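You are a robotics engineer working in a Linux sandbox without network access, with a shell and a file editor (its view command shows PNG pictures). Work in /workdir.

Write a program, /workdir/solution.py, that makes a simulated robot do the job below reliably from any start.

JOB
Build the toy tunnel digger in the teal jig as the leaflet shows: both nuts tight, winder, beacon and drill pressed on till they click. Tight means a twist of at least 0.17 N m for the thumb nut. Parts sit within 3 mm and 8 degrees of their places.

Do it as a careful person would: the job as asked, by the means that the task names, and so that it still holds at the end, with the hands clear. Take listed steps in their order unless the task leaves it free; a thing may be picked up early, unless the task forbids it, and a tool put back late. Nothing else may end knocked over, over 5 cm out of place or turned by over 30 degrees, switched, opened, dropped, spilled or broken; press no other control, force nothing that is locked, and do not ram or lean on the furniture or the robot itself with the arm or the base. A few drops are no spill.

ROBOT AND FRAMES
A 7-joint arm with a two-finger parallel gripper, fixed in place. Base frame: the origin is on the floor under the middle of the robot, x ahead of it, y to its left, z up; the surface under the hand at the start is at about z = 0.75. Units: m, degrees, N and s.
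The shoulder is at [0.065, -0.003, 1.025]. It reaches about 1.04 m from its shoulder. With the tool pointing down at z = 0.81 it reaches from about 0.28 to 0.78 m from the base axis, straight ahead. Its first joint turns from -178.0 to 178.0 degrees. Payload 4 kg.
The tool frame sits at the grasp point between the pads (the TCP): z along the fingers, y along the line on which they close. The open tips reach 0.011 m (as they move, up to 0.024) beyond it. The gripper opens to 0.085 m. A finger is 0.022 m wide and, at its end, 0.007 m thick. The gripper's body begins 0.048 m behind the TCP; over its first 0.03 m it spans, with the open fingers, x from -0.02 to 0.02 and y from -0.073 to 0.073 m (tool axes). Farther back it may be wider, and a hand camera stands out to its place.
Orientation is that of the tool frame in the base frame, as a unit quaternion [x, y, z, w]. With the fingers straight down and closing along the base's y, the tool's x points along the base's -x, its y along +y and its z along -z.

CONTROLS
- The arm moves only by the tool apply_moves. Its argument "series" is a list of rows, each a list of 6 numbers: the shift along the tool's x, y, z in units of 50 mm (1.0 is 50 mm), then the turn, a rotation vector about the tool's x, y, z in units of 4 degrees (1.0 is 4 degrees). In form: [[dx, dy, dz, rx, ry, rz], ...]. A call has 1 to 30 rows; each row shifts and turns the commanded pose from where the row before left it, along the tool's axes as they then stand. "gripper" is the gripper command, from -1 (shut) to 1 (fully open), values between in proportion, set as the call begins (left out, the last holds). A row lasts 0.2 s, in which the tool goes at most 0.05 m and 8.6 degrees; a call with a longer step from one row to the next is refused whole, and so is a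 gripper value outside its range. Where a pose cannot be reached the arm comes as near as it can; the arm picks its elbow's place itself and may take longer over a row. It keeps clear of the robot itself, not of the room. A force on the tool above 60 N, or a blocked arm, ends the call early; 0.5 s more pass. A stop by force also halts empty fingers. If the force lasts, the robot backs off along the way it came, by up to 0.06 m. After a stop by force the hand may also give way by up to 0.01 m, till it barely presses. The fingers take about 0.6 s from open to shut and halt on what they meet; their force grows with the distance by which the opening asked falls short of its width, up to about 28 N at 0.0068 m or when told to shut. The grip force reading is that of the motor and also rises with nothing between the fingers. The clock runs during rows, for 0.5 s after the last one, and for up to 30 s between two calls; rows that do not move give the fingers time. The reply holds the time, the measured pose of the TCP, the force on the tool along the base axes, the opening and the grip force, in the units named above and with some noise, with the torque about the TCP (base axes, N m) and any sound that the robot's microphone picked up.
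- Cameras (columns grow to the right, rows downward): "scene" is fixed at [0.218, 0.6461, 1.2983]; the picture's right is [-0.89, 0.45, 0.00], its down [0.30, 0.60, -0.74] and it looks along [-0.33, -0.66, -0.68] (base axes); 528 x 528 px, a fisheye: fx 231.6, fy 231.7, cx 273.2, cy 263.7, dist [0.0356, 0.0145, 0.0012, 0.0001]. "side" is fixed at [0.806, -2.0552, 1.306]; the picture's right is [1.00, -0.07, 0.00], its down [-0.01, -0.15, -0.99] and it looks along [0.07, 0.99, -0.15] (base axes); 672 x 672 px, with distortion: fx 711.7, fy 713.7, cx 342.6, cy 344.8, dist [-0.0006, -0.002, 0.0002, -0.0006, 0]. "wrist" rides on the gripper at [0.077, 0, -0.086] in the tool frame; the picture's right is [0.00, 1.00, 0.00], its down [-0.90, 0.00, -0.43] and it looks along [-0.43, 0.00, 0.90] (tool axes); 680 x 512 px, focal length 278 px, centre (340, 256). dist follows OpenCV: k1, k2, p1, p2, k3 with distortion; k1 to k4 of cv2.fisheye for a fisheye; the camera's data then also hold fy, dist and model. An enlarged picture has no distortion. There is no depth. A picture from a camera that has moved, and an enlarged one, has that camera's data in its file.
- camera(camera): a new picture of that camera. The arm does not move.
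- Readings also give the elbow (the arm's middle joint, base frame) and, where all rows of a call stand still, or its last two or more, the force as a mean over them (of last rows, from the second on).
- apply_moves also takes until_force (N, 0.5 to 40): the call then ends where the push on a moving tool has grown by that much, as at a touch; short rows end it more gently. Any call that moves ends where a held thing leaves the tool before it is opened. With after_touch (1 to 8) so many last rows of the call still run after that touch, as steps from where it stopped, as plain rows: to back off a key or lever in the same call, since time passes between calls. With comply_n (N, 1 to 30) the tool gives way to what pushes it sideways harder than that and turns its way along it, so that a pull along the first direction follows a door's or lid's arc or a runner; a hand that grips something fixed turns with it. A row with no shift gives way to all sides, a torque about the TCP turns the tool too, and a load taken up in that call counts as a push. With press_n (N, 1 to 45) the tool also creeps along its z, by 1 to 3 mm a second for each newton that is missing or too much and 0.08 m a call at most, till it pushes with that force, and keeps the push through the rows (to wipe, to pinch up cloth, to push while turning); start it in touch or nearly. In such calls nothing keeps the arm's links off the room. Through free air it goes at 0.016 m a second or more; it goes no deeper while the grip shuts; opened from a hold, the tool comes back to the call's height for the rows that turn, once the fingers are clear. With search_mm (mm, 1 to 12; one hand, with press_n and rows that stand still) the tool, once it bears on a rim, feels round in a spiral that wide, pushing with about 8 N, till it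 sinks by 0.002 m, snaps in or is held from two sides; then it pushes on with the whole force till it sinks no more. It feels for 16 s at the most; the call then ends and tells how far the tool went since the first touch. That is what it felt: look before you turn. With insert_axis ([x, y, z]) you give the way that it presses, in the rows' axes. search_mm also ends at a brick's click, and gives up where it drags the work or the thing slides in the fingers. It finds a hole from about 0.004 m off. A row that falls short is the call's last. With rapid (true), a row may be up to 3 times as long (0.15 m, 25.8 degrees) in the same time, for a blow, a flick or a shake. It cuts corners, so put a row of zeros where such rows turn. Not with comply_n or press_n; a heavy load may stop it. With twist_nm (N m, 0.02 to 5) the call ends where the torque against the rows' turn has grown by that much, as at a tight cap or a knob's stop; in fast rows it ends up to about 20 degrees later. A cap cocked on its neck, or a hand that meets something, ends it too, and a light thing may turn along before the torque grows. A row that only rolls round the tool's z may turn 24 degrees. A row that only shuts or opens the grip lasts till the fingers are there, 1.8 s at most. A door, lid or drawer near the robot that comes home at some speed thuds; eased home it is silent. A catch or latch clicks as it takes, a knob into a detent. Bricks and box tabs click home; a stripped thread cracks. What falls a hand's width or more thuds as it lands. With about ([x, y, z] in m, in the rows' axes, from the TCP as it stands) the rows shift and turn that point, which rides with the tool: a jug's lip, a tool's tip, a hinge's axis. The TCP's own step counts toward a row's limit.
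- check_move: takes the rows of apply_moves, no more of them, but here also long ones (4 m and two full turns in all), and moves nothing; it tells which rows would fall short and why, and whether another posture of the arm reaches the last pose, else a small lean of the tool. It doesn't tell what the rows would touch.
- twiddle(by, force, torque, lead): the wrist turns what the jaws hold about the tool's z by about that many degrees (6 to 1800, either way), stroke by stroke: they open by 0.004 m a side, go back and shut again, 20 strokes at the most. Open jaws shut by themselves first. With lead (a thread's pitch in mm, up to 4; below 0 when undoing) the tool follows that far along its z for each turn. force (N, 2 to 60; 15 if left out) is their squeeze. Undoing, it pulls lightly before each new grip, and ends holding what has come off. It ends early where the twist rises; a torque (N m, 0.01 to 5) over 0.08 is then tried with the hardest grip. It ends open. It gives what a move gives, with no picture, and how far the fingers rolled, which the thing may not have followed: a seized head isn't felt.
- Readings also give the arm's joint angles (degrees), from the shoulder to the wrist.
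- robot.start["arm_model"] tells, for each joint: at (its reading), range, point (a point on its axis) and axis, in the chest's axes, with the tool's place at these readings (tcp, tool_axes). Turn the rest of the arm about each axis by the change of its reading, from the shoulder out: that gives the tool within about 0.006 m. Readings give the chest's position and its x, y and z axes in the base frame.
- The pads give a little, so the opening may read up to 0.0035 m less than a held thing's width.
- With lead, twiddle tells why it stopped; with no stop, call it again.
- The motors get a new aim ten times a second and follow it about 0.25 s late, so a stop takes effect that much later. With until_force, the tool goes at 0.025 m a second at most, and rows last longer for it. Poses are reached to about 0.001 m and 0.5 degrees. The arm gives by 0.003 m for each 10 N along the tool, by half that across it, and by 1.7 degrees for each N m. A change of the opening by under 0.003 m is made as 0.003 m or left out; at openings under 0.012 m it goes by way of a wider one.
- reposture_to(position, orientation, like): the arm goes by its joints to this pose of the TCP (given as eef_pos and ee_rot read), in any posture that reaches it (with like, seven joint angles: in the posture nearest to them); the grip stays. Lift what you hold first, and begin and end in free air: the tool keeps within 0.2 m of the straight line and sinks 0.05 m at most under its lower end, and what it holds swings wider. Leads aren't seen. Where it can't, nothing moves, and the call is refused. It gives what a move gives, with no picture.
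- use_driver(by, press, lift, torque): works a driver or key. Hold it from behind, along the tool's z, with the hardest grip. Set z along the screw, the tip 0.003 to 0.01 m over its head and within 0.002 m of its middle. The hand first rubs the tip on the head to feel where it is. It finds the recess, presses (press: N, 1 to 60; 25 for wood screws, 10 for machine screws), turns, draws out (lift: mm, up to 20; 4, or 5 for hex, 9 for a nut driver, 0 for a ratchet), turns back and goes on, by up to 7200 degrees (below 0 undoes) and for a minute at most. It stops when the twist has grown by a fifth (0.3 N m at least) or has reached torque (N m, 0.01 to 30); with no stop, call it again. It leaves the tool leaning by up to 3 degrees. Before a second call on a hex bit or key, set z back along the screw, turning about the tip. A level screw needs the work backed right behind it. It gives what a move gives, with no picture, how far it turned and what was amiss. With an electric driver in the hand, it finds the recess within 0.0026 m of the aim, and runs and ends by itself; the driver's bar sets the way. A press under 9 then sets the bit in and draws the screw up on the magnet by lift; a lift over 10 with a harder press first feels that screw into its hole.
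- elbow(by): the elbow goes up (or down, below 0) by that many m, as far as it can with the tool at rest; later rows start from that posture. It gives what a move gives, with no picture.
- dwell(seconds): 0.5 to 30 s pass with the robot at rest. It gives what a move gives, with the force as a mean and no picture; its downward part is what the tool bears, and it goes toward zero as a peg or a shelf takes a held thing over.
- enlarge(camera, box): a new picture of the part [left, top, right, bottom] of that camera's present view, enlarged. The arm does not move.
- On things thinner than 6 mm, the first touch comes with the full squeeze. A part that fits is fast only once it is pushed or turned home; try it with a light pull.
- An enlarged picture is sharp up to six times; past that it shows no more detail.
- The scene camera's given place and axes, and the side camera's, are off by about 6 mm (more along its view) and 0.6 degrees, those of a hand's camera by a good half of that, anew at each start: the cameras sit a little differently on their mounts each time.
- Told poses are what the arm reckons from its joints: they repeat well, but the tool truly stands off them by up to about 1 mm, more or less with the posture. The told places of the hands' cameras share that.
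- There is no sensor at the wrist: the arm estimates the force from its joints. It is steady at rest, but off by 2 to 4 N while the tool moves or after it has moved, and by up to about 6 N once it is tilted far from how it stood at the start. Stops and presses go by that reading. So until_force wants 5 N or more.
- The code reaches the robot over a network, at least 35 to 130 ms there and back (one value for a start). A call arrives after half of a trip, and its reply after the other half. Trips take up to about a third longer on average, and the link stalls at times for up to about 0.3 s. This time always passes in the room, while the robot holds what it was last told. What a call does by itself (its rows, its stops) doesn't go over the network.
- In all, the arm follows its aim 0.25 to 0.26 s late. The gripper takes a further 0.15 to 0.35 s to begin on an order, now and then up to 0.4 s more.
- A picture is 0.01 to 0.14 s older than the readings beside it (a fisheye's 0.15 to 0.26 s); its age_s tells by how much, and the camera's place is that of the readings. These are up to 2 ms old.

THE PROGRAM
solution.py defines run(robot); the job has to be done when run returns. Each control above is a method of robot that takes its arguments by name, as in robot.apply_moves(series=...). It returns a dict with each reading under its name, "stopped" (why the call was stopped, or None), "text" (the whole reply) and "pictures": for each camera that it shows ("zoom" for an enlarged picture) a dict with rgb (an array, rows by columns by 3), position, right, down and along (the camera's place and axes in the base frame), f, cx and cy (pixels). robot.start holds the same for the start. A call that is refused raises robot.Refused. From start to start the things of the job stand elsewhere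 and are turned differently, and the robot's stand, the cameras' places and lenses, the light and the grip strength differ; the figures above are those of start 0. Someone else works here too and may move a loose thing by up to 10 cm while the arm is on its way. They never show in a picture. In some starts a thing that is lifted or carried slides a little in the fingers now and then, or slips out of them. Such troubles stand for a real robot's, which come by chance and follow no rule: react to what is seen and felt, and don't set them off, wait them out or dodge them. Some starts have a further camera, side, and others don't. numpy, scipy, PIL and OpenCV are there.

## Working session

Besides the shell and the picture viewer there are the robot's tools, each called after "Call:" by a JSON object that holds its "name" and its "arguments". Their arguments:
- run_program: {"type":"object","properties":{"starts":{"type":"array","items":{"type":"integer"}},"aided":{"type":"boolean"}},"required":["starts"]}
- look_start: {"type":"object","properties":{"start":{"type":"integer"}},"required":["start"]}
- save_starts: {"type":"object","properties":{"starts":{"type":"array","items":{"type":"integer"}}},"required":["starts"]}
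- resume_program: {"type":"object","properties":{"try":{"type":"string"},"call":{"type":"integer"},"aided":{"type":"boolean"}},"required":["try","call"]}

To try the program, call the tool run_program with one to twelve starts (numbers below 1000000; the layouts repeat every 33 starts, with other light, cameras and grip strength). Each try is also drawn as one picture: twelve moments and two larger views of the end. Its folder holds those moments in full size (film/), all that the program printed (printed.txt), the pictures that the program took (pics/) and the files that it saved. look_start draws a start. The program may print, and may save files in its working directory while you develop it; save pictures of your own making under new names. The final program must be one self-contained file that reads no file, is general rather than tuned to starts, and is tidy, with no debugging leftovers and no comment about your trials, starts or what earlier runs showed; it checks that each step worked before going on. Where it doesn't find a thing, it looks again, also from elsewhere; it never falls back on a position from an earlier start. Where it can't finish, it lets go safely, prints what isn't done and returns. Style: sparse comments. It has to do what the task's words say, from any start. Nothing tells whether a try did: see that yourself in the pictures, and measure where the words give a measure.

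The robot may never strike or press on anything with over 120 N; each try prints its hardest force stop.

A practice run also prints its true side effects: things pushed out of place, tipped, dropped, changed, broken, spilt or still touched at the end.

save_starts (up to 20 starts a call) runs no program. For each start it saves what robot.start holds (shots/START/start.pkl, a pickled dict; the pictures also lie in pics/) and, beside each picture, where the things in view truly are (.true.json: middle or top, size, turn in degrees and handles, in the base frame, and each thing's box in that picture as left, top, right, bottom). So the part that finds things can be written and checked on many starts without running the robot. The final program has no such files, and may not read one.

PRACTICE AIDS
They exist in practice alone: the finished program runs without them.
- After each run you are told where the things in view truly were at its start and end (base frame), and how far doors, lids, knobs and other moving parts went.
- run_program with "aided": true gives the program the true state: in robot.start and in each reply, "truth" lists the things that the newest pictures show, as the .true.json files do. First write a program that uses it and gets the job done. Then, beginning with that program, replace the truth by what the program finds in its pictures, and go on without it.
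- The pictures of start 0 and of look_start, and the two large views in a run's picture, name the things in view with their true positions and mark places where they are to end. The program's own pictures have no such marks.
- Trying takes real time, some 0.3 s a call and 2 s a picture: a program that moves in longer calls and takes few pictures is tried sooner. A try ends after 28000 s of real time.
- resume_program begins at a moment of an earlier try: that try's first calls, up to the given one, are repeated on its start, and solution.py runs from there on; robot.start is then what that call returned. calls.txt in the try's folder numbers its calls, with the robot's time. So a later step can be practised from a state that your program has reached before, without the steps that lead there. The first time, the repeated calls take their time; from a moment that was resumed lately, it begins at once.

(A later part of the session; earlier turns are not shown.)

```bash
cd /workdir/dev; cat s4_arm.py
```

```text
# ---------------------------------------------------------------- the arm

SHOULDER = np.array([0.06, 0, 1.025])
UPPER_ARM, FOREARM, WRIST = 0.4208, 0.3143, 0.3095
FULL_REACH = 0.722
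MAST, MAST_RADIUS = np.array([-0.12, 0, 1.445]), 0.205
DOWN = np.diag([-1.0, 1, -1])
STILL = [0.0] * 6
Posture = collections.namedtuple('Posture', 'reach bend roll twist headroom')


def azimuth(p):
    return np.degrees(np.arctan2(p[1] - SHOULDER[1], p[0] - SHOULDER[0]))


def wrist_of(T):
    return T[..., :3, 3] - WRIST * T[..., :3, 2]


def posture(T):
    """The arm with its elbow up. twist: how far the wrist's bend is from downward; headroom: the elbow's distance from the mast."""
    w = wrist_of(T) - SHOULDER
    d = np.linalg.norm(w, axis=-1)
    rise = np.arcsin(w[..., 2] / d) + np.arccos(np.clip((UPPER_ARM ** 2 + d * d - FOREARM ** 2) / (2 * UPPER_ARM * d), -1, 1))
    upper = np.cos(rise)[..., None] * unit(w * [1, 1, 0]) + np.sin(rise)[..., None] * EZ
    fore = unit(w - UPPER_ARM * upper)
    side = unit(np.cross(EZ, w))
    twist = np.degrees(np.arctan2(*[(way * T[..., :3, 2]).sum(-1) for way in (side, np.cross(side, fore))]))
    fore = np.einsum('...i,...ij->...j', fore, T[..., :3, :3])
    headroom = np.linalg.norm(SHOULDER + UPPER_ARM * upper - MAST, axis=-1) - MAST_RADIUS
    return Posture(d, angle(fore, EZ), np.degrees(np.arctan2(fore[..., 1], fore[..., 0])), np.abs(twist), headroom)


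def strain(T):
    """How awkward tool poses are for the arm; endless where it can't work in them."""
    d, bend, roll, twist, headroom = posture(T)
    tilt = angle(T[..., :3, 2], -EZ)
    cost = tilt / 60 + np.abs(roll) / 400 + ramp(np.abs(roll), 120, 158) + ramp(d, 0.68, FULL_REACH)
    cost += ramp(twist, 45, 97) + ramp(bend, 35, 22) + 3 * ramp(d, FULL_REACH - 0.012, FULL_REACH - 0.006)
    works = (d > 0.28) & (d < FULL_REACH - 0.003) & (bend > 22) & (bend < 110) & (np.abs(roll) < 155) & (tilt < 62) & (twist < 97)
    return np.where(works & (headroom > 0), cost, np.inf)


def passable(path):
    """Whether the wrist keeps away from its straight position and its stops."""
    arm = posture(np.array(path))
    return arm.bend.min() > 19 and arm.twist.max() < 105 and np.abs(arm.roll).max() < 168


def workable(T):
    """Whether the arm can still take a pose that has drifted from what was planned."""
    return passable([T]) and posture(T).reach < FULL_REACH + 0.004


def within_reach(T):
    """The nearest pose, further in or further out, that the arm can take."""
    w = wrist_of(T) - SHOULDER
    for shifts in (np.zeros(1), np.arange(0.24 - np.hypot(*w[:2]), 0.2, 0.002)):
        options = np.repeat(T[None], len(shifts), 0)
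        options[:, :3, 3] += np.outer(shifts, unit(w * [1, 1, 0]))
        arm = posture(options)
        fine = (arm.reach <= FULL_REACH) & (arm.bend < 112) & (arm.headroom > 0)
        if fine.any():
            return options[fine][np.abs(shifts[fine]).argmin()]
    return T


def line(A, B, step=0.045, turn=8.0):
    d, a = gap(A, B)
    spin = rotvec(A[:3, :3].T @ B[:3, :3])
    return [pose(A[:3, 3] + (B[:3, 3] - A[:3, 3]) * s, A[:3, :3] @ rot(spin, s))
            for s in np.linspace(0, 1, int(max(d / step, a / turn)) + 2)[1:]]


def swing(corners, step, turn, upright):
    """Poses along a polyline, turning the way round that the wrist allows; upright (0 to 1) lessens the lean midway."""
    ends = corners[0], corners[-1]
    leans = [rotvec(turn_onto(-EZ, T[:3, 2])) for T in ends]
    yaws = [yaw_of(rot(lean, -1) @ T[:3, :3] @ DOWN) for lean, T in zip(leans, ends)]
    wanted = posture(ends[1]).roll - posture(ends[0]).roll + wrap(azimuth(wrist_of(ends[1])) - azimuth(wrist_of(ends[0])))
    spin = wanted + wrap(yaws[1] - yaws[0] - wanted)
    pts = np.array([T[:3, 3] for T in corners])
    run = np.r_[0, np.cumsum(np.linalg.norm(np.diff(pts, axis=0), axis=1) + 1e-9)]
    count = int(max(run[-1] / step, np.hypot(spin, np.linalg.norm(leans[1] - leans[0]) + 90 * upright) / turn)) + 2
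    return [pose([np.interp(s * run[-1], run, c) for c in pts.T],
                 rot(leans[0] + (leans[1] - leans[0]) * s, 1 - upright * np.sin(np.pi * s)) @ rot(EZ, yaws[0] + spin * s) @ DOWN) for s in np.linspace(0, 1, count)]


class Arm:
    """Moves in the base frame. The robot goes on from its commanded pose, so that pose is tracked as aim."""

    def __init__(self, robot):
        self.robot = robot
        self.mount, self.white = TOLD_MOUNT, np.full(3, 255, np.float32)
        self.sounds, self.emptied = [], False
        self.read(robot.start)
        self.aim = self.tool

    def read(self, reply):
        self.reply = reply
        self.tool = pose(reply['eef_pos'], Rotation.from_quat(reply['ee_rot']).as_matrix())
        self.width, self.force = reply['gripper_width'], np.array(reply['wrist_force'])
        self.sounds += [row for row in reply.get('text', '').splitlines() if row.startswith('heard')]
        self.emptied |= 'left the tool' in str(reply.get('stopped'))
        return reply

    def run(self, path, rest=0, **options):
        """Follows the poses; tells whether it got to the last."""
        rows, ends, T = [], [], self.aim
        for corner in path:
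            for nxt in line(T, corner, 0.0499, 8.5):
                step = inv(T) @ nxt
                rows.append([*map(float, step[:3, 3] / 0.05), *map(float, rotvec(step[:3, :3]) / 4)])
                ends.append(T := nxt)
        rows, ends = rows + [STILL] * rest, ends + [T] * rest
        for first in range(0, len(rows), 30):
            reply = self.read(self.robot.apply_moves(series=rows[first:first + 30], **options))
            self.aim = ends[:first + 30][-1]
            d, a = gap(self.aim, self.tool)
            if reply['stopped'] or d > 0.006 or a > 3:
                self.aim = self.tool
                return False
        return True

    def trim(self):
        """At rest in free air, draws the tracked aim toward the tool: after a stop the two can differ."""
        d, a = gap(self.aim, self.tool)
        shift = (self.tool - self.aim)[:3, 3] * (0.6 if d < 1.5 * MM else 1)
        turn = np.radians(rotvec(self.tool[:3, :3] @ self.aim[:3, :3].T)) * (0.5 if a < 1 else 1)
        self.aim = nudge(self.aim, np.r_[shift, turn], self.aim[:3, 3])

    def raise_elbow(self, slack):
        if abs(self.reply['joint angles'][2]) > slack:
            self.read(self.robot.elbow(by=0.25))

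    def unwind(self):
        """Goes by the joints to a posture with the elbow up and the last joint in the middle of its range."""
        heading = float(np.clip(azimuth(self.tool[:3, 3]), -65, 65))
        orientation = Rotation.from_matrix(rot(EZ, heading + 180) @ DOWN).as_quat().tolist()
        for out, up in ((0.44, 0.08), (0.48, 0.12), (0.4, 0.04)):
            with contextlib.suppress(self.robot.Refused):
                self.read(self.robot.reposture_to(position=(SHOULDER + rot(EZ, heading) @ [out, 0, up]).tolist(),
                                                  orientation=orientation, like=[heading, 18, 0, 78, 0, 84, 0]))
                break
        self.aim = self.tool
        self.raise_elbow(8)

    def glide(self, path):
        """Follows a path through free air, keeping the elbow up."""
        count = -(-len(path) // 16)
        for k in range(count):
            if not self.run(path[k * len(path) // count:(k + 1) * len(path) // count], rest=2 * (k == count - 1)):
                return False
            self.raise_elbow(22)
        self.trim()
        return True

    def feel(self, end, step=0.002, force=6.0):
        """Moves straight on till something resists; tells whether nothing did."""
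        return self.run(line(self.aim, end, step), rest=1, until_force=force)

    def steer(self, via, end, step=0.002):
        """Feels its way through via to end, taking out on the way what the arm is off by."""
        for goal in (shifted(via, 2.5 * MM * unit(via[:3, 3] - end[:3, 3])), via):
            if not self.feel(goal, 0.005):
                return False
            self.trim()
        return self.run(line(via, end, step), rest=1, until_force=6)

    def grope(self, way):
        """Presses along a way and feels round for a hole."""
        reply = self.read(self.robot.apply_moves(series=[STILL] * 2, press_n=7, search_mm=3.5,
                                                 insert_axis=[float(c) for c in way @ self.tool[:3, :3]]))
        log('  grope', extra(reply)[:70])  #D
        self.aim = self.tool
        if 'measured' not in str(reply['stopped']):
            self.run([shifted(self.aim, -2.5 * MM * way)], rest=2)
            self.aim = self.tool

    def spin(self, by, axis, **options):
        """Turns about an axis (tool frame) through the TCP; tells whether it went all the way."""
        count = int(abs(by) / (14 if axis[2] == 1 else 8)) + 1
        reply = self.read(self.robot.apply_moves(series=[[0, 0, 0, *map(float, axis * by / count / 4)]] * count, **options))
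        self.aim = self.tool if reply['stopped'] else self.aim @ pose(R=rot(axis, by))
        return not reply['stopped']

    def open_to(self, width):
        self.run([], rest=1, gripper=float(np.clip(width / 0.0425 - 1, -1, 1)))

    def photo(self, points=None, margin=0.01):
        """A wrist picture, enlarged so that it just holds the points."""
        if points is None:
            return View(self.robot.camera(camera='wrist')['pictures']['wrist'], self, self.width)
        whole = self.robot.start['pictures']['wrist']
        size = np.array(whole['rgb'].shape[1::-1], float)
        q = apply(inv(self.tool @ self.mount), points)
        depth = np.maximum(q[:, 2:], 0.03)
        px = [whole['cx'], whole['cy']] + whole['f'] * q[:, :2] / depth
        lo, hi = (px - whole['f'] * margin / depth).min(0).clip(0, size), (px + whole['f'] * margin / depth).max(0).clip(0, size)
        span = size * np.clip(((hi - lo) / size).max(), 1 / 6, 1)
        corner = np.clip((lo + hi - span) / 2, 0, size - span)
        reply = self.robot.enlarge(camera='wrist', box=[int(round(c)) for c in (*corner, *(corner + span))])
        return View(reply['pictures']['zoom'], self, self.width)

    def facing(self, point, distance, lean, spin, side):
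        """The tool's pose that has a point in the clear part of the picture, leaning outward, the camera spun from the far side."""
        R = rot(EZ, azimuth(point)) @ rot(EX, side) @ rot(EY, -lean) @ rot(EZ, 180 + spin) @ DOWN
        return pose(point - R @ apply(self.mount, distance * unit(np.array([0, -0.3, 1]))), R)
```

```bash
cd /workdir/dev; cat s3_vision.py
```

```text
# ---------------------------------------------------------------- pictures

TOLD_MOUNT = pose((0.0769, 0, -0.0865), np.array([[0, -0.90277, -0.43013], [1, 0, 0], [0, -0.43013, 0.90277]]))
# hue, its tolerance, least saturation
HUES = {'teal': (183, 22, 0.22), 'blue': (218, 22, 0.3), 'green': (128, 30, 0.3), 'yellow': (47, 13, 0.5),
        'orange': (22, 13, 0.5), 'red': (3, 14, 0.35), 'brown': (10, 40, 0.12), 'wood': (35, 15, 0.3)}
PLAIN = ('white', 'grey', 'steel')


def nudge(T, d, about):
    """T shifted by d[:3] and turned by d[3:] (radians) about a point."""
    R = Rotation.from_rotvec(d[3:]).as_matrix()
    return pose(about + R @ (T[:3, 3] - about) + d[:3], R @ T[:3, :3])


def some(k, most):
    return k[np.linspace(0, len(k) - 1, min(most, len(k))).astype(int)]


def sample(image, px):
    return cv2.remap(image, np.asarray(px, np.float32), None, cv2.INTER_NEAREST)


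def packed(px):
    """Pixel places as single numbers that can be added."""
    return np.int32(np.rint(px).clip(-9000, 9000) @ [1, 65536])


def ramp(x, a, b):
    return np.clip((x - a) / (b - a), 0, 1)


class View:
    """A wrist camera picture with the tool's pose; the lens sits at eye.mount in the tool frame."""

    def __init__(self, picture, eye, width):
        axes = np.array([picture['right'], picture['down'], picture['along']], float).T
        self.tool = pose(picture['position'], Rotation.from_matrix(axes).as_matrix()) @ inv(TOLD_MOUNT)
        self.eye, self.width = eye, width
        self.f, self.centre = picture['f'], np.array([picture['cx'], picture['cy']]) - 0.5
        self.rgb = np.asarray(picture['rgb'])
        self.size = np.array(self.rgb.shape[1::-1])

    @property
    def cam(self):
        return self.tool @ self.eye.mount

    def project(self, pts):
        q = apply(inv(self.cam), pts)
        return self.centre + self.f * q[..., :2] / np.maximum(q[..., 2:], 1e-3)

    def inside(self, px, border=3):
        fits = (px >= border) & (px <= self.size - 1 - border)
        return fits[..., 0] & fits[..., 1]

    def scale(self, point):
        """Pixels per metre at a point."""
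        return self.f / max(apply(inv(self.cam), point)[2], 0.03)

    def on_level(self, px, z):
        ray = np.concatenate([(px - self.centre) / self.f, np.ones_like(px[..., :1])], -1) @ self.cam[:3, :3].T
        return self.cam[:3, 3] + ray * (z - self.cam[2, 3]) / np.minimum(ray[..., 2:], -1e-3)

    @functools.lru_cache(6)
    def smooth(self, sigma):
        return cv2.GaussianBlur(np.float32(self.rgb), (0, 0), sigma)

    def grain(self):
        return np.median(np.abs(self.rgb - self.smooth(1.0))[::3, ::3]) + 0.25

    @functools.lru_cache(18)
    def colour(self, name):
        """How well each pixel suits a colour, from 0 to 1."""
        h, s, v = cv2.split(cv2.cvtColor(self.smooth(1.4) / self.eye.white, cv2.COLOR_RGB2HSV))
        v = v / np.percentile(v[::8, ::8], 85)
        if name in HUES:
            hue, wide, least = HUES[name]
            suits = ramp(np.abs(wrap(h - hue)), wide * 1.3, wide * 0.8) * ramp(s, least * 0.7, least * 1.1)
            if name == 'brown':
                return suits * ramp(v, 0.75, 0.6) * ramp(s, 0.7, 0.55)
            return suits * ramp(s * v, 0.04, 0.08)
        low, high = {'black': (-1, 0.45), 'grey': (0.15, 0.9), 'white': (0.35, 9), 'steel': (0.05, 9)}[name]
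        return ramp(s * v, 0.3, 0.15) * ramp(v, low, low + 0.1) * ramp(v, high + 0.1, high - 0.1)

    def lines(self):
        """Thin edges; each pixel holds the cosine and sine of twice the edge's angle, weighted by its clearness."""
        img = self.smooth(1.3)
        gx, gy, wx, wy = [cv2.Sobel(i, -1, *d, scale=0.125) for i in (img, self.smooth(4.0)) for d in ((1, 0), (0, 1))]
        thin = cv2.Canny(np.int16(gx * 64), np.int16(gy * 64), 8, 8, L2gradient=True) > 0
        xx, yy, xy, wide, light = [cv2.transform(g, np.ones((1, 3))) for g in (gx * gx, gy * gy, gx * gy, wx * gx + wy * gy, img)]
        floor = (0.6 * self.grain + 0.3 + 0.006 * light) ** 4
        power = xx + yy + 1e-6
        return np.dstack([xx - yy, 2 * xy]) * (thin * ramp(wide / power, 0.8, 0.55) * power / (power ** 2 + floor))[..., None]

    @functools.lru_cache(12)
    def directions(self, blur):
        """The thin edges spread by blur pixels, as vectors of length up to 1."""
        field = cv2.GaussianBlur(self.lines, (0, 0), blur) * float(2.5 * blur)
        return field / np.maximum(cv2.magnitude(*cv2.split(field)), 1)[..., None]

    def apart_from(self, known):
        """The same view without the edges that known things account for."""
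        view, keep = copy.copy(self), np.ones(self.size[::-1], np.uint8)
        for thing in known:
            for point, px in zip(*self.edges(*thing, [other for other in known if other is not thing])[:2]):
                cv2.circle(keep, tuple(map(int, px.round())), int(0.8 * MM * self.scale(point) + 1), 0, -1)
        view.lines = self.lines * keep[..., None]
        return view

    def showing(self, shape, T, local, others):
        """Which of the shape's own points lie in the picture with nothing in front of them."""
        pts, lens = apply(T, local), self.cam[:3, 3]
        k = np.flatnonzero(self.inside(self.project(pts)))
        for solid, place, grow in [(shape, T, -0.15), (hand_shape(self.width, False), self.tool, 0.5), *[(*o, 0.3) for o in others]]:
            back = inv(place)
            k = k[~solid.hides(apply(back, pts[k]), apply(back, lens), grow * MM)]
        return k

    def edges(self, shape, T, others=(), most=2500):
        """Points on the shape's edges that should show, with their places and normals in the picture."""
        k = shape.facing_edges(apply(inv(T), self.cam[:3, 3]))
        k = some(k[self.inside(self.project(apply(T, shape.edge[k])))], most)
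        k = k[self.showing(shape, T, shape.edge[k], others)]
        pts = apply(T, shape.edge[k])
        px = self.project(pts)
        run = unit(self.project(pts + 1e-4 * shape.tangent[k] @ T[:3, :3].T) - px)
        return pts, px, np.c_[-run[:, 1], run[:, 0]]

    def offsets(self, px, normal, reach):
        """How far along each normal the clearest nearby edge lies, in pixels, and how clear it is (0 to 1)."""
        step = max(1.0, reach / 8)
        s = np.arange(-int(reach / step) - 2, int(reach / step) + 3) * step
        img = self.smooth(0.7 * 2.0 ** np.round(np.log2(step)))
        run = np.c_[normal[:, 1], -normal[:, 0]]
        lines = [(px + run * t * step)[:, None] + normal[:, None] * s[:, None] for t in (-2, -1, 0, 1, 2)]
        strip = np.mean([cv2.remap(img, line.astype(np.float32), None, cv2.INTER_LINEAR, borderMode=cv2.BORDER_REPLICATE)
                         for line in lines], 0)
        rise = np.linalg.norm(strip[:, 2:] - strip[:, :-2], axis=2) / 2
        floor = 1.5 * self.grain / step + 0.5 + 0.015 * strip[:, 2:-2].mean(2)
        mid = rise[:, 1:-1]
        clear = mid ** 2 / (mid ** 2 + floor ** 2) * (mid >= rise[:, 2:]) * (mid >= rise[:, :-2])
        i = np.argmax(clear * mid ** 0.3 * np.exp(-(s[2:-2] / reach) ** 2), axis=1)
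        rows = np.arange(len(px))
        a, b, c = rise[rows, i], rise[rows, i + 1], rise[rows, i + 2]
        return s[i + 2] + step * np.clip((a - c) / (2 * np.minimum(a - 2 * b + c, -1e-6)), -0.5, 0.5), clear[rows, i]

    def measure(self, shape, T, reach, others=()):
        """Edge points, the direction in which each is measured, its miss in metres and its weight."""
        pts, px, normal = self.edges(shape, T, others)
        if len(pts) < 3:
            return pts[:0], pts[:0], np.zeros(0), np.zeros(0)
        scale = self.scale(pts.mean(0))
        reach = max(reach * scale, 2.0)
        miss, clear = self.offsets(px, normal, reach)
        q = apply(inv(self.cam), pts)
        way = np.c_[normal, -(normal * q[:, :2]).sum(1) / q[:, 2]] @ self.cam[:3, :3].T
        trust = min(1, 200 / len(pts)) / 6 / max(0.12 * MM, reach / scale / 5) ** 2
        return pts, way, miss * q[:, 2] / self.f, trust * clear * np.clip(1 - (miss / reach) ** 2, 0, 1) ** 2

    def scan(self, shape, T, shifts, blur, others=(), most=200):
        """How well edges and colours agree with the shape under each shift, and how many edge points show."""
        pts, px, normal = self.edges(shape, T, others, most)
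        skin = self.showing(shape, T, shape.skin[:min(most, 600)], others)
        if len(pts) < 8:
            return np.zeros(len(shifts)), 0
        middle = pts.mean(0)
        moved = packed(self.project(middle + shifts) - self.project(middle))[:, None]

        def under(image, points):
            places = (moved + packed(points))[..., None].view(np.int16)
            return cv2.remap(image, places, None, cv2.INTER_NEAREST).reshape(len(shifts), -1)
        blur = 2.0 ** (np.round(2 * np.log2(max(blur * self.scale(middle), 1.2))) / 2)
        edges = under(self.directions(blur), px) @ np.complex64((normal @ [1, 1j]) ** 2).view(np.float32) / len(px)
        spots, names = self.project(apply(T, shape.skin[skin])), shape.skin_colour[skin]
        colours = sum(under(self.colour(name), spots[names == name]).sum(1) for name in set(names))
        return np.maximum(edges, 0) * (0.15 + 0.85 * (colours + 0.7) / (len(skin) + 1)), len(pts)


def fit(views, shape, T, slack, others=(), axes=np.eye(3), reaches=(2.5, 1.5, 1, 0.6, 0.4), about=None, prior=None):
    """The pose at which the shape's edges lie best on the pictures'; slack (mm, degrees, along axes) ties it to the prior."""
    prior = T if prior is None else prior
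    about = apply(prior, shape.middle) if about is None else about
    pivot = apply(inv(prior), about)
    spread = np.kron(np.eye(2), axes) * np.r_[np.array(slack[:3]) * MM, np.radians(slack[3:])].clip(1e-6)
    tie = inv(spread @ spread.T)
    for reach in reaches:
        centre = apply(T, pivot)
        H, b = tie.copy(), -tie @ np.r_[centre - about, np.radians(rotvec(T[:3, :3] @ prior[:3, :3].T))]
        for view in views:
            pts, way, miss, weight = view.measure(shape, T, reach * MM, others)
            J = np.c_[way, np.cross(pts - centre, way)]
            H += J.T @ (J * weight[:, None])
            b += J.T @ (weight * miss)
        T = nudge(T, np.linalg.solve(H, b), centre)
    return T


def agreement(views, shape, T, others=()):
    """How well the pictures show the shape at this pose (0 to 1), and on how many edge points that rests."""
    scores, counts = zip(*[view.scan(shape, T, np.zeros((1, 3)), 0.3 * MM, others, 2500) for view in views])
    return float(np.ravel(scores) @ counts) / max(sum(counts), 1), max(counts)


def grid(half, step, axes=(EX, EY)):
    ticks = np.arange(-round(half / step), round(half / step) + 1) * step
    return np.array(list(itertools.product(ticks, repeat=len(axes)))) @ np.array(axes)


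def best_of(views, shape, poses, shifts, blur, others=(), keep=1, most=200):
    """The best few of the poses, each under its best shift."""
    found = []
    for T in poses:
        scores, counts = zip(*[view.scan(shape, T, shifts, blur, others, most) for view in views])
        total = np.array(counts) @ np.array(scores) / (sum(counts) + 15)
        found.append((total.max(), shifted(T, shifts[total.argmax()])))
    return sorted(found, key=lambda f: -f[0])[:keep]


def turned(shape, T, angles, axis=EZ):
    return [nudge(T, np.r_[0, 0, 0, np.radians(a) * axis], apply(T, shape.middle)) for a in angles]


def covered(view, things):
    """A mask of the pixels that the hand and the given (shape, pose) pairs take up."""
    mask = np.zeros(view.size[::-1], np.uint8)
    for shape, T in [(hand_shape(view.width, False), view.tool), *things]:
        for solid in shape.solids:
            pts = apply(T, solid.pts)
            if apply(inv(view.cam), pts)[:, 2].min() > 0.01:
                cv2.fillConvexPoly(mask, cv2.convexHull(np.rint(view.project(pts)).astype(np.int32)), 1)
    return cv2.dilate(mask, np.ones((7, 7))) > 0


def likely_spots(views, shape, area, height, known, most):
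    """Places over an area (frame, corners) where the pictures show the shape's colour and nothing known accounts for it."""
    (frame, lo, hi), cell, colour = area, 0.003, shape.solids[0].colour
    x, y = np.meshgrid(np.arange(lo[0], hi[0], cell), np.arange(lo[1], hi[1], cell))
    pts = apply(frame, np.dstack([x, y, np.full_like(x, height)]))
    total, seen = np.zeros((*x.shape, 3), np.float32), np.zeros(x.shape)
    for view in views:
        px = view.project(pts)
        below = apply(inv(frame), view.on_level(px, frame[2, 3]))[..., :2]
        sign = (view.colour(colour) * ~covered(view, known))[..., None] * [1, 0, 0]
        if colour in PLAIN:
            sign = sign[..., :1] * np.dstack([np.linalg.norm(view.lines, axis=2), view.lines]) * 4
        fair = ((below > lo) & (below < hi)).all(2, keepdims=True)
        total += sample(cv2.blur(np.float32(sign), (5, 5)), px) * fair
        seen += view.inside(px)
    heap = cv2.GaussianBlur(total / np.maximum(seen, 1)[..., None], (0, 0), 0.35 * shape.radius / cell)
    heap = heap[..., 0] - 0.7 * np.hypot(heap[..., 1], heap[..., 2])
    peaks = (heap >= cv2.dilate(heap, np.ones((int(0.8 * shape.radius / cell) + 2,) * 2))) & (heap > 0.012)
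    return pts[peaks][np.argsort(-heap[peaks])[:most]]


def bench_edge(views, frame, outward, span, known, far=0.8):
    """How far from the frame's origin the light bench top ends in a direction."""
    distances, run = np.arange(0.1, far, 0.002), np.cross(EZ, outward)
    pts = distances[:, None, None] * outward + np.linspace(*span, 80)[:, None] * run
    steps = []
    for view in views:
        inner, outer = [view.project(apply(frame, pts + d * outward)) for d in (-0.004, 0.004)]
        free = view.smooth(1.0).mean(2) * ~covered(view, known)
        a, b = sample(free, inner), sample(free, outer)
        steps.append(np.ma.masked_where(a * b == 0, (a - b) / (a + b + 20)))
    steps = np.ma.hstack(steps)
    drop = np.array([np.percentile(row.compressed(), 25) if row.count() > 25 else 0 for row in steps])
    clear = np.flatnonzero(drop > max(0.04, 0.5 * drop.max()))
    return distances[clear[0]] + 0.003 if len(clear) else far


def seeing(views, shape, T, most):
    """The views that show the most of a shape, in the finest detail."""
    pts = apply(T, shape.skin[:40])
    share = [v.inside(v.project(pts)).mean() ** 2 * v.scale(pts.mean(0)) ** 0.3 for v in views]
    return [views[k] for k in np.argsort(share)[::-1][:most] if share[k] > 0]


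def settle(views, shape, T, spread, turn, others=(), about=None):
    """The shape's pose when it stands level with T, within spread (m) and turn (degrees) of it."""
    step, seen = max(spread / 10, 0.6 * MM), min(shape.radius, 0.06)
    count = int(np.radians(turn) * seen / (1.5 * step) + 0.5)
    _, T = best_of(views, shape, turned(shape, T, np.linspace(-turn, turn, 2 * count + 1) * (count > 0)), grid(spread, step), 0.6 * step, others)[0]
    return fit(views, shape, T, (3, 3, 0, 0, 0, turn), others, reaches=(step / MM + 0.7, 1, 0.6, 0.4), about=about)


def perched(views, shape, T, others):
    """The best-fitting pose, with its score, in which the shape is held up above T, level or tipped."""
    middle, shifts = apply(T, shape.middle), grid(0.002, 0.001, (EX, EY, EZ))
    poses = [nudge(T, np.r_[0, 0, up, T[:3, :3] @ [roll / shape.hi[1], pitch / shape.radius, 0]] * MM, middle)
             for up in (3, 6, 10) for roll in (-3, 0, 3) for pitch in range(-up, up + 1, 2 if up > 3 else 3)]
    fits = [fit(views, shape, S, (2, 2, 3, 4, 4, 2), others) for _, S in best_of(views, shape, poses, shifts, 0.6 * MM, others, 3)]
    return max([(agreement(views, shape, S, others)[0], S) for S in fits], key=lambda f: f[0])


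def calibrate(eye, stands, shape, T):
    """Fits the camera's mount and a fixed shape's pose to groups of views, each taken in one posture of the arm."""
    seen = [(views, settle(views, shape, T, 0.025, 3)) for views in stands]
    seen = [(views, S) for views, S in seen if agreement(views, shape, S)[0] > 0.2]
    spread = np.r_[[20 * MM] * 2, 1.5 * MM, 1e-6, 1e-6, 0.1, [6 * MM] * 3, [0.01] * 3, ([0.4 * MM] * 3 + [0.001] * 3) * len(seen)]
    total = np.zeros(len(spread))
    total[2] = T[2, 3] - BENCH
    total[6:12] = *(eye.mount - TOLD_MOUNT)[:3, 3], *np.radians(rotvec((eye.mount @ inv(TOLD_MOUNT))[:3, :3]))
    for k, (views, S) in enumerate(seen):
        lens, R = views[0].cam[:3, 3], S[:3, :3] @ T[:3, :3].T
        total[12 + 6 * k:18 + 6 * k] = *(S[:3, 3] - lens - R @ (T[:3, 3] - lens)), *np.radians(rotvec(R))
    for reach in (2.5, 2.5, 2, 1.5, 1, 0.7, 0.5, 0.4):
        H, b = np.diag(spread ** -2.0), -total / spread ** 2
        for k, (views, _) in enumerate(seen):
            own = slice(12 + 6 * k, 18 + 6 * k)
            for view in views:
                lens, R = view.cam[:3, 3], view.tool[:3, :3]
                pts, way, miss, weight = view.measure(shape, nudge(T, total[own], lens), reach * MM)
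                J = np.zeros((len(pts), len(spread)))
                J[:, own] = np.c_[way, np.cross(pts - lens, way)]
                J[:, :12] = np.c_[way, np.cross(pts - T[:3, 3], way), -way @ R, -np.cross(pts - lens, way) @ R]
                H += J.T @ (J * weight[:, None])
                b += J.T @ (weight * miss)
        step = np.linalg.solve(H, b)
        total += step
        T, eye.mount = nudge(T, step[:6], T[:3, 3]), nudge(eye.mount, step[6:12], eye.mount[:3, 3])
    return T
```

```bash
cd /workdir/dev; cat s7_bench.py
```

```text
# ---------------------------------------------------------------- seeing and handling things on the bench

class Trouble(Exception):
    """A step went wrong in a way that another try may mend."""


class Blocked(Trouble):
    """The hand can't get at a part."""

    def __init__(self, thing):
        super().__init__(f'no grip on the {thing.name}')
        self.thing = thing


class Lost(Exception):
    """The job can't go on."""


class Workplace:
    def __init__(self, robot):
        self.arm, self.kinds = Arm(robot), make_kinds()
        self.things, self.walls = [], []
        self.jig = self.area = self.held = self.held_width = self.grip = self.opening = None
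        self.bench = block((-1.5, 1.5), (-1.5, 1.5), (-0.05, 0)), flat(0, 0, BENCH)
        self.clutter = block((-1.5, 1.5), (-1.5, 1.5), (0, 0.07)), flat(0, 0, BENCH)

    def known(self, *without):
        return bodies(t for t in self.things if t not in without)

    def site(self, thing, T, exit=None):
        return Site(thing.kind, T, self.known(thing) + self.walls, self.bench, exit)

    def travel(self, target):
        arm = self.arm
        load = [(hand_shape(arm.width), np.eye(4))] + ([(self.held.shape, inv(self.grip))] if self.held else [])
        obstacles = [(bulk(shape), T) for shape, T in self.known(self.held)] + self.walls + [self.bench if self.held else self.clutter]
        frame = self.jig.pose if self.jig else np.eye(4)
        for _ in range(3):
            aside = [shifted(T, -frame[:3, 1] * max(apply(inv(frame), T[:3, 3])[1] + 0.07, 0)) for T in (arm.aim, target)]
            path = route(arm.aim, target, load, obstacles, aside, 0.025 if self.held else 0.04)
            if path is None:
                raise Trouble('no free way')
            if arm.glide(path):
                return
            log('glide stopped', arm.reply['stopped'], gap(arm.tool, target), arm.reply['joint angles'], arm.sounds)  #D
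            if self.held:
                self.mind_hold()
            if arm.reply['stopped'] and 'left the tool' not in arm.reply['stopped']:
                break
            arm.raise_elbow(8)
        raise Trouble('the arm was stopped on its way')

    def gaze(self, point, distance, lean=10, spin=0, side=0):
        """Points the camera at a place; tells whether the arm could."""
        obstacles = self.known() + self.walls + [self.bench]
        for more in (0, 8, -8, 16, -16, 25, -25, 35):
            T = self.arm.facing(point, distance, lean + more, spin, side)
            if np.isfinite(strain(T)) and clearance(hand_shape(self.arm.width), T, obstacles) >= 0.02:
                with contextlib.suppress(Trouble):
                    self.travel(T)
                    return True
        return False

    def patch(self, u, v, height=0.0):
        return self.arm.photo(apply(self.jig.pose, box(u, v, (0, height))), 0.005)

    def find_jig(self):
        arm, shape = self.arm, jig_shape()
        ahead = azimuth(arm.tool[:3, 3])
        for distance, side in itertools.product((0.5, 0.38), (0, -22, 22, -40, 40)):
            point = SHOULDER * [1, 1, 0] + rot(EZ, ahead + side) @ [0.6, 0, BENCH]
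            if not self.gaze(point, distance, 14, 0, side):
                continue
            view = arm.photo()
            pixels = view.smooth(2.0).reshape(-1, 3)
            white = np.median(pixels[pixels.min(1) > np.percentile(pixels.min(1), 75)], 0)
            arm.white = 255 * white / white.max()
            area = flat(*point), np.full(2, -0.5), np.full(2, 0.5)
            starts = [flat(*p[:2], BENCH, azimuth(p) - 90 + a) for p in likely_spots([view], shape, area, 0.025, [], 3)
                      for a in range(-60, 61, 5)]
            for _, T in best_of([view], shape, starts, grid(0.03, 0.005), 0.005):
                T = fit([view], shape, T, (30, 30, 5, 0, 0, 10), reaches=(6, 4, 3, 2))
                log('jig', T[:3, 3], yaw_of(T), agreement([view], shape, T))  #D
                if agreement([view], shape, T)[0] > 0.25:
                    self.jig = Thing('jig', shape, T)
                    self.things += [self.jig, Thing('leaflet', leaflet_shape(), T @ flat(0, 0.085, 0))]
                    return
        raise Lost('the jig was not found')

    def sweep(self):
        """Enlarged pictures that cover the bench."""
        views = []
        for u in (0.38, 0.03, -0.28):
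            if self.gaze(apply(self.jig.pose, (u, 0.01, 0)), 0.5):
                views += [self.patch((u - 0.185, u + 0.185), (v - 0.1, v + 0.1)) for v in (-0.15, 0.02, 0.19)]
        return views

    def measure_up(self):
        """Calibrates the camera on the jig, then finds the leaflet, the bench's edges and the parts."""
        jig, leaflet = self.things
        views = self.sweep()
        if not views:
            raise Lost('the bench could not be looked over')
        stands = [seeing(views, jig.shape, jig.pose, 1)]
        for spin, aside, distance in ((90, 0, 0.27), (0, -0.13, 0.24), (0, 0.13, 0.24), (-90, 0, 0.27)):
            if self.gaze(apply(jig.pose, (aside, 0, 0.03)), distance, 0, spin):
                stands.append([self.patch((0, u), (-0.055, 0.055), 0.03) for u in (-0.115, 0.115)])
        for _ in range(2):
            frame = jig.pose = calibrate(self.arm, stands, jig.shape, jig.pose)
        log('mount', (self.arm.mount - TOLD_MOUNT)[:3, 3] / MM, rotvec(self.arm.mount[:3, :3] @ TOLD_MOUNT[:3, :3].T), [round(agreement(v, jig.shape, frame)[0], 2) for v in stands], 'jig', frame[:3, 3], yaw_of(frame))  #D

        starts = [frame @ flat(0, 0.09, 0, a) for a in range(-8, 9, 2)]
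        shifts = grid(0.1, 0.005, (frame[:3, 0], 0.4 * frame[:3, 1]))
        score, T = best_of(views, leaflet.shape, starts, shifts, 0.004, bodies([jig]))[0]
        leaflet.pose = fit(views, leaflet.shape, T, (20, 20, 1, 0, 0, 4), bodies([jig]), reaches=(6, 4, 3, 2, 1.5))
        left, front, back = [bench_edge(views, frame, outward, span, self.known())
                             for outward, span in ((-EX, (-0.25, 0.15)), (-EY, (-0.3, 0.4)), (EY, (-0.55, 0.35)))]
        log('leaflet', score, (inv(frame) @ leaflet.pose)[:3, 3], yaw_of(inv(frame) @ leaflet.pose), 'edges', left, front, back)  #D
        self.area = frame, np.array([-left, -front]), np.array([0.7, back])
        self.walls = [(block((-left - 0.5, -left - 0.1), (-1, 1), (0, 1)), frame),
                      (block((-1, 1), (back + 0.03, back + 0.5), (0, 1)), frame)]

        self.take_stock(views)

    def take_stock(self, views):
        doubtful = []
        for name, kind in self.kinds.items():
            found = discover(views, kind, kind.stands[0], self.area, self.known())
            for _ in range(kind.count):
                found = [f for f in found if clearance(kind.shape, f[1], self.known()) > -2.5 * MM]
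                log('found', name, [round(f[0], 2) for f in found[:2]], found and (inv(self.jig.pose) @ found[0][1])[:2, 3])  #D
                score, T = found[0] if found else (0, self.jig.pose)
                thing = Thing(name, kind.shape, T, kind)
                (self.things if score > 0.2 else doubtful).append(thing)
        for thing in doubtful:
            self.things.append(thing)
            self.search(thing)
        shaft = next(t for t in self.things if t.name == 'shaft')
        self.things.append(Thing('rest', rest_shape(), flat(*shaft.pose[:2, 3], BENCH, yaw_of(shaft.pose))))

    def inspect(self, thing):
        """Measures a standing part from close by; tells whether it is there."""
        shape, others = thing.shape, nearby(self.known(thing), thing.pose[:3, 3], 0.2)
        views = [self.arm.photo(apply(thing.pose, shape.corners), 0.015)]
        period, fits = thing.kind.period_at(thing.pose), []
        for k, start in enumerate(turned(shape, thing.pose, np.arange(0, period or 1, 90))):
            T = settle(views, shape, start, 8 * MM, min(np.degrees(5 * MM / shape.radius), period / 2), others)
            score, count = agreement(views, shape, T, others)
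            fits.append((score * (0.93 if k else 1), count, T))
        score, count, T = max(fits, key=lambda f: f[0])
        log('inspect', thing.name, [round(f[0], 2) for f in fits], count, 'moved', (T - thing.pose)[:3, 3] / MM, gap(T, thing.pose)[1])  #D
        shot(views[0], [(shape, T)], others, 'inspect ' + thing.name)  #D
        if score < 0.3 or count < 20:
            return False
        thing.pose = T
        return True

    def study(self, thing, point, spread):
        """Works out from close pictures how a part lies round a point; tells whether it is there."""
        kind, shape, views, known = thing.kind, thing.shape, [], self.known()
        half = spread + min(shape.radius, 0.08)
        for lean, side in ((0, 0), (10, 28), (10, -28), (35, 0)):
            if len(views) < 3 and self.gaze(point, 0.19 + half, lean, 0, side):
                views.append(self.arm.photo(point + grid(half, half, (EX, EY, 0.5 * EZ))))
        starts = [shifted(stand, np.r_[(point - apply(stand, shape.middle))[:2], BENCH]) for stand in kind.stands]
        found = [f for T in starts for f in pinpoint(views, shape, kind.period_at(T), [T], spread, known)]
        others = nearby(known, point, half)
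        for score, T in sorted(found, key=lambda f: -f[0])[:5]:
            if score < 0.55:
                found += [(0.88 * s, S) for s, S in polish(views, shape, T, 2 * MM, 12, others, self.bench, (1, 0.5, 0.25))]
        if views and others and all(score < 0.55 for score, _ in found):
            found += [(0.88 * score, T) for score, T in rummage(views, kind, point, spread, known, self.bench)]
        score, T = max(found, key=lambda f: f[0], default=(0, None))
        log('study', thing.name, len(views), spread, sorted([round(f[0], 2) for f in found])[::-1][:12], T is not None and (angle(T[:3, 2], EZ), apply(inv(self.jig.pose) @ T, shape.middle)))  #D
        [shot(v, [(shape, T)] if score else [], nearby(known, point, 0.1), 'study ' + thing.name, k) for k, v in enumerate(views)]  #D
        if score > 0.3:
            thing.pose = T
        return score > 0.3

    def leads(self, thing):
        """Places (point, spread) where a missing part may be: round its last place, on the toy, then all over the bench."""
        kind, centre = thing.kind, np.r_[apply(thing.pose, thing.shape.middle)[:2], BENCH]
        area = self.area[0], self.area[1] - [0.08, 0], self.area[2]

        def shown(views, most):
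            found = sorted([f for stand in kind.stands for f in discover(views, kind, stand, area, self.known())], key=lambda f: -f[0])
            log('search', thing.name, len(views), [(round(f[0], 2), (f[1][:3, 3] - centre) / MM) for f in found[:3]])  #D
            return [(apply(T, kind.shape.middle), max(0.012, 0.4 * kind.shape.radius))
                    for score, T in found[:most] if score > max(0.07, 0.45 * found[0][0])]
        for spin in (0, 70):
            if self.gaze(centre, 0.36, 0, spin):
                corners = apply(flat(*centre, yaw_of(self.arm.tool)), box((-0.11, 0.11), (-0.14, 0.14), (0, 0)))
                yield from shown([self.arm.photo(corners)], 4)
            if nearby(self.known(), centre + 0.02 * EZ, 0.07):
                yield centre + 0.035 * EZ, 0.07
        yield from shown(self.sweep(), 8)
        for u in (-0.07, 0.07):
            yield apply(self.jig.pose, (u, 0, 0.05)), 0.07

    def search(self, thing):
        tried = []
        self.things.remove(thing)
        try:
            for point, spread in self.leads(thing):
                if not any(np.linalg.norm(point - p) < 0.012 and spread <= s for p, s in tried):
                    tried.append((point, spread))
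                    if self.study(thing, point, spread):
                        return
        finally:
            self.things.append(thing)
        raise Lost(f'the {thing.name} was not found')

    def spots(self, thing, obstacles=()):
        """Sites on free parts of the bench for a part: upright, lying as it does now, or halfway back from upside down."""
        kind, T, obstacles = thing.kind, thing.pose, [*self.known(thing), *obstacles]
        leans = [angle(kind.alike[:, :3, :3] @ S[2, :3], T[2, :3]).min() for S in kind.stands]
        stands = [S for S, lean in zip(kind.stands[1:], leans[1:]) if lean < (95 if leans[0] > 110 else 50)]
        stands += kind.stands[:thing.name != 'shaft']
        return [self.site(thing, spot) for S in stands for spot in free_spots(kind, S, self.area, obstacles, T[:3, 3], kind.period_at(S))]

    def plan(self, thing, goal):
        """A way to take a part to the goal site, or else to a place on the bench from which it can be taken further."""
        source = self.site(thing, thing.pose)
        plan = first_move([source, goal])
        if plan.cost > 6:
            plan = first_move([source, *self.spots(thing), goal])
        if not plan.grip:
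            raise Blocked(thing)
        return plan

    def pick(self, thing, goal):
        """Takes a part off the bench; returns the plan by which it is held."""
        arm = self.arm
        for _ in range(5):
            plan = self.plan(thing, goal)
            grip = plan.pick.turn @ plan.grip.tool
            log('plan', thing.name, plan.cost, plan.grip.cost, plan.pick.cost, plan.place.cost, plan.target is goal, 'tilt', angle((thing.pose @ grip)[:3, 2], -EZ), 'roll', posture(thing.pose @ grip).roll)  #D
            before = thing.pose
            self.travel(within_reach(before @ grip @ flat(0, 0, -HOVER)))
            arm.open_to(plan.pick.opening)
            if not self.inspect(thing):
                self.search(thing)
            elif np.all(np.less(gap(before @ grip, thing.pose @ grip), (4 * MM, 5))):
                break
        else:
            raise Trouble(f'the {thing.name} would not keep still')
        T = thing.pose @ grip
        arm.steer(T @ flat(0, 0, -0.02), T, 0.004)
        if gap(T, arm.tool)[0] < 3 * MM and self.seize(thing, plan.grip.width):
            offset = apply(inv(T), arm.tool[:3, 3]) * [1, 0, 1]
            self.grip, self.opening = plan.place.turn @ plan.grip.tool @ pose(offset), plan.place.opening
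            arm.run(line(arm.aim, within_reach(shifted(arm.aim, 0.02 * EZ)), 0.007))
            self.mind_hold()
            return plan
        log('not gripped', gap(T, arm.tool), arm.width)  #D
        thing.kind.grips = [g._replace(cost=g.cost + 1.5) if g is plan.grip else g for g in thing.kind.grips]
        arm.open_to(plan.pick.opening)
        arm.run(line(arm.aim, within_reach(T @ flat(0, 0, -HOVER)), 0.02))
        raise Trouble(f'the {thing.name} was not gripped')

    def seize(self, thing, width):
        self.arm.open_to(0)
        self.arm.emptied = False
        if max(width - 4 * MM, 0.6 * width) < self.arm.width < width + 3 * MM:
            self.held, self.held_width = thing, self.arm.width
        return self.held is not None

    def holding(self):
        return self.held is not None and self.arm.width > 0.5 * self.held_width and not self.arm.emptied

    def mind_hold(self):
        if not self.holding():
            raise Trouble(f'the {self.held.name} slipped out')

    def check_hold(self, view):
        """Measures how the held part sits in the fingers: as it was gripped, sunk and swung by its weight, slid or twisted.
        Tells whether it could be made out."""
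        arm, shape, tool = self.arm, self.held.shape, self.arm.tool
        self.mind_hold()
        expected, closing, centre = tool @ inv(self.grip), tool[:3, 1], tool[:3, 3]
        others, down = nearby(self.known(self.held), centre, 0.15), unit(closing * closing[2] - EZ)
        axes, ray = np.c_[np.cross(closing, down), closing, down], unit(centre - view.cam[:3, 3])
        swung = [nudge(expected, np.r_[0, 0, 0, np.radians(a) * closing], centre) for a in np.arange(-30, 31, 2.0)]
        sunk = best_of([view], shape, swung, grid(0.008, 0.001, [down]) + 0.007 * down, 0.6 * MM, others)[0][1]
        slid = best_of([view], shape, [shifted(T, z * down) for T in swung for z in (0, 0.006)],
                       grid(0.01, 0.001, (axes[:, 0], 0.2 * closing)), 0.6 * MM, others)[0][1]
        found = []
        for start, slack, odds in ((expected, (0.7, 0.5, 0.05, 1, 1, 1), 1), (sunk, (0.1, 0.5, 3, 1.5, 4, 1.5), 0.88),
                                   (slid, (3, 0.5, 3, 1.5, 4, 1.5), 0.78)):
            T = fit([view], shape, start, slack, others, axes, about=centre)
            # One picture tells little about depth, so a small error of it must not count against a pose.
            score = max(agreement([view], shape, shifted(T, s * MM * ray), others)[0] for s in np.linspace(-2.4, 2.4, 5))
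            aside, _, lower = (apply(T @ inv(expected), centre) - centre) @ axes
            odds = min(odds, 0.6 if lower < -1.2 * MM else 0.78 if abs(aside) > 1.6 * MM else 1)
            found.append((score * odds / (1 + (gap(T, expected)[1] / 45) ** 2), T))
        if all(score < 0.3 for score, _ in found):
            turns = itertools.product(range(-21, 22, 3), range(-60, 61, 6), (-8, -4, 0, 4, 8))
            poses = [nudge(expected, np.r_[0, 0, 0, axes @ np.radians(a)], centre) for a in turns]
            shifts = grid(0.012, 0.0015, (axes[:, 0], down)) + 0.006 * down
            for _, T in best_of([view], shape, poses, shifts, 1.3 * MM, keep=6, most=100):
                T = fit([view], shape, T, (3, 2, 3, 4, 4, 4), others, axes, about=centre)
                found.append((0.7 * agreement([view], shape, T, others)[0], T))
        score, T = max(found, key=lambda f: f[0])
        log('hold', *sum([[s, (inv(tool) @ X @ self.grip)[:3, 3] / MM, round(rotvec((inv(tool) @ X @ self.grip)[:3, :3])[1], 1), '|'] for s, X in found[:3]], []), 'w', arm.width / MM, 'SLID' * (T is not found[0][1]), *([score, rotvec((inv(tool) @ T @ self.grip)[:3, :3])] if len(found) > 3 else []))  #D
        len(found) > 3 and shot(view, [(shape, T)], others, 'twisted', 't')  #D
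        if score > 0.12:
            self.grip, self.held.pose = inv(T) @ tool, T
        return score > 0.2

    def let_go(self, exit):
        arm = self.arm
        self.held.pose, self.held = arm.tool @ inv(self.grip), None
        arm.run([arm.tool], rest=1)
        arm.open_to(self.opening)
        arm.run(line(arm.aim, within_reach(shifted(arm.aim, exit)), 0.012), rest=1)

    def set_down(self, T):
        arm, thing = self.arm, self.held
        self.travel(within_reach(shifted(T @ self.grip, 0.025 * EZ)))
        before = self.grip
        self.check_hold(arm.photo(apply(arm.tool @ inv(self.grip), thing.shape.corners), 0.015))
        obstacles = self.known(thing) + self.walls + [self.bench]
        if not (workable(T @ self.grip) and clearance(hand_shape(self.opening), T @ self.grip, obstacles) > 0):
            T = T @ before @ inv(self.grip)
            T = shifted(T, (BENCH - apply(T, thing.shape.corners)[:, 2].min()) * EZ)
        arm.feel(shifted(T @ self.grip, 0.008 * EZ), 0.005) and arm.feel(shifted(T @ self.grip, -2 * MM * EZ))
        self.let_go(0.04 * EZ)
        thing.pose = T

    def bring(self, thing, goal):
        """Takes hold of a part so that it can go to the goal site, setting it down for a new grip where need be."""
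        for _ in range(5):
            plan = self.pick(thing, goal)
            if plan.target is goal:
                return
            self.set_down(plan.target.pose)
        raise Trouble(f'no good grip on the {thing.name}')

    def resting_place(self):
        """Where the held part can be put on the bench: in one of its stands if the hand can do that, else as it hangs."""
        thing, tool = self.held, self.arm.tool
        thing.pose = tool @ inv(self.grip)
        hanging = thing.kind.resting(turn_onto(thing.pose[2, :3], EZ))
        obstacles = self.known(thing) + self.walls + [self.bench]
        for places in ([site.pose @ S for site in self.spots(thing) for S in thing.kind.alike],
                       free_spots(thing.kind, hanging, self.area, self.known(thing), tool[:3, 3], period=360)):
            for T in sorted(places, key=lambda T: strain(T @ self.grip) + 2 * gap(T, tool)[0]):
                if np.isfinite(strain(T @ self.grip)) and clearance(hand_shape(self.opening), T @ self.grip, obstacles) > 0.5 * MM:
                    return T
        raise Lost(f'there is no room to put the {thing.name} down')

    def catch(self):
        """After a slip the fingers may have shut on a thinner end of the part; then it counts as held by that."""
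        arm = self.arm
        arm.open_to(0)
        if arm.width > 2 * MM:
            T, tips = arm.tool @ inv(self.grip), apply(arm.tool, finger_reach(arm.width) * EZ)
            sunk = max(self.held.shape.bounds(T)[1][2] - tips[2] - 8 * MM, 0)
            self.grip, self.held_width, arm.emptied = inv(shifted(T, -sunk * EZ)) @ arm.tool, arm.width, False
            log('CAUGHT', arm.width, sunk)  #D

    def recover(self):
        """Empties the hand: a held part goes back onto the bench, a lost one is looked for."""
        thing, arm = self.held, self.arm
        if thing and not self.holding():
            self.catch()
        if self.holding():
            self.set_down(self.resting_place())
        elif thing:
            log('DROPPED', thing.name, apply(inv(self.jig.pose), arm.tool[:3, 3]), arm.sounds)  #D
            self.held, thing.pose = None, arm.tool @ inv(self.grip)
            thing.pose = flat(*thing.pose[:2, 3], BENCH) @ thing.kind.stands[0]
            self.search(thing)
```

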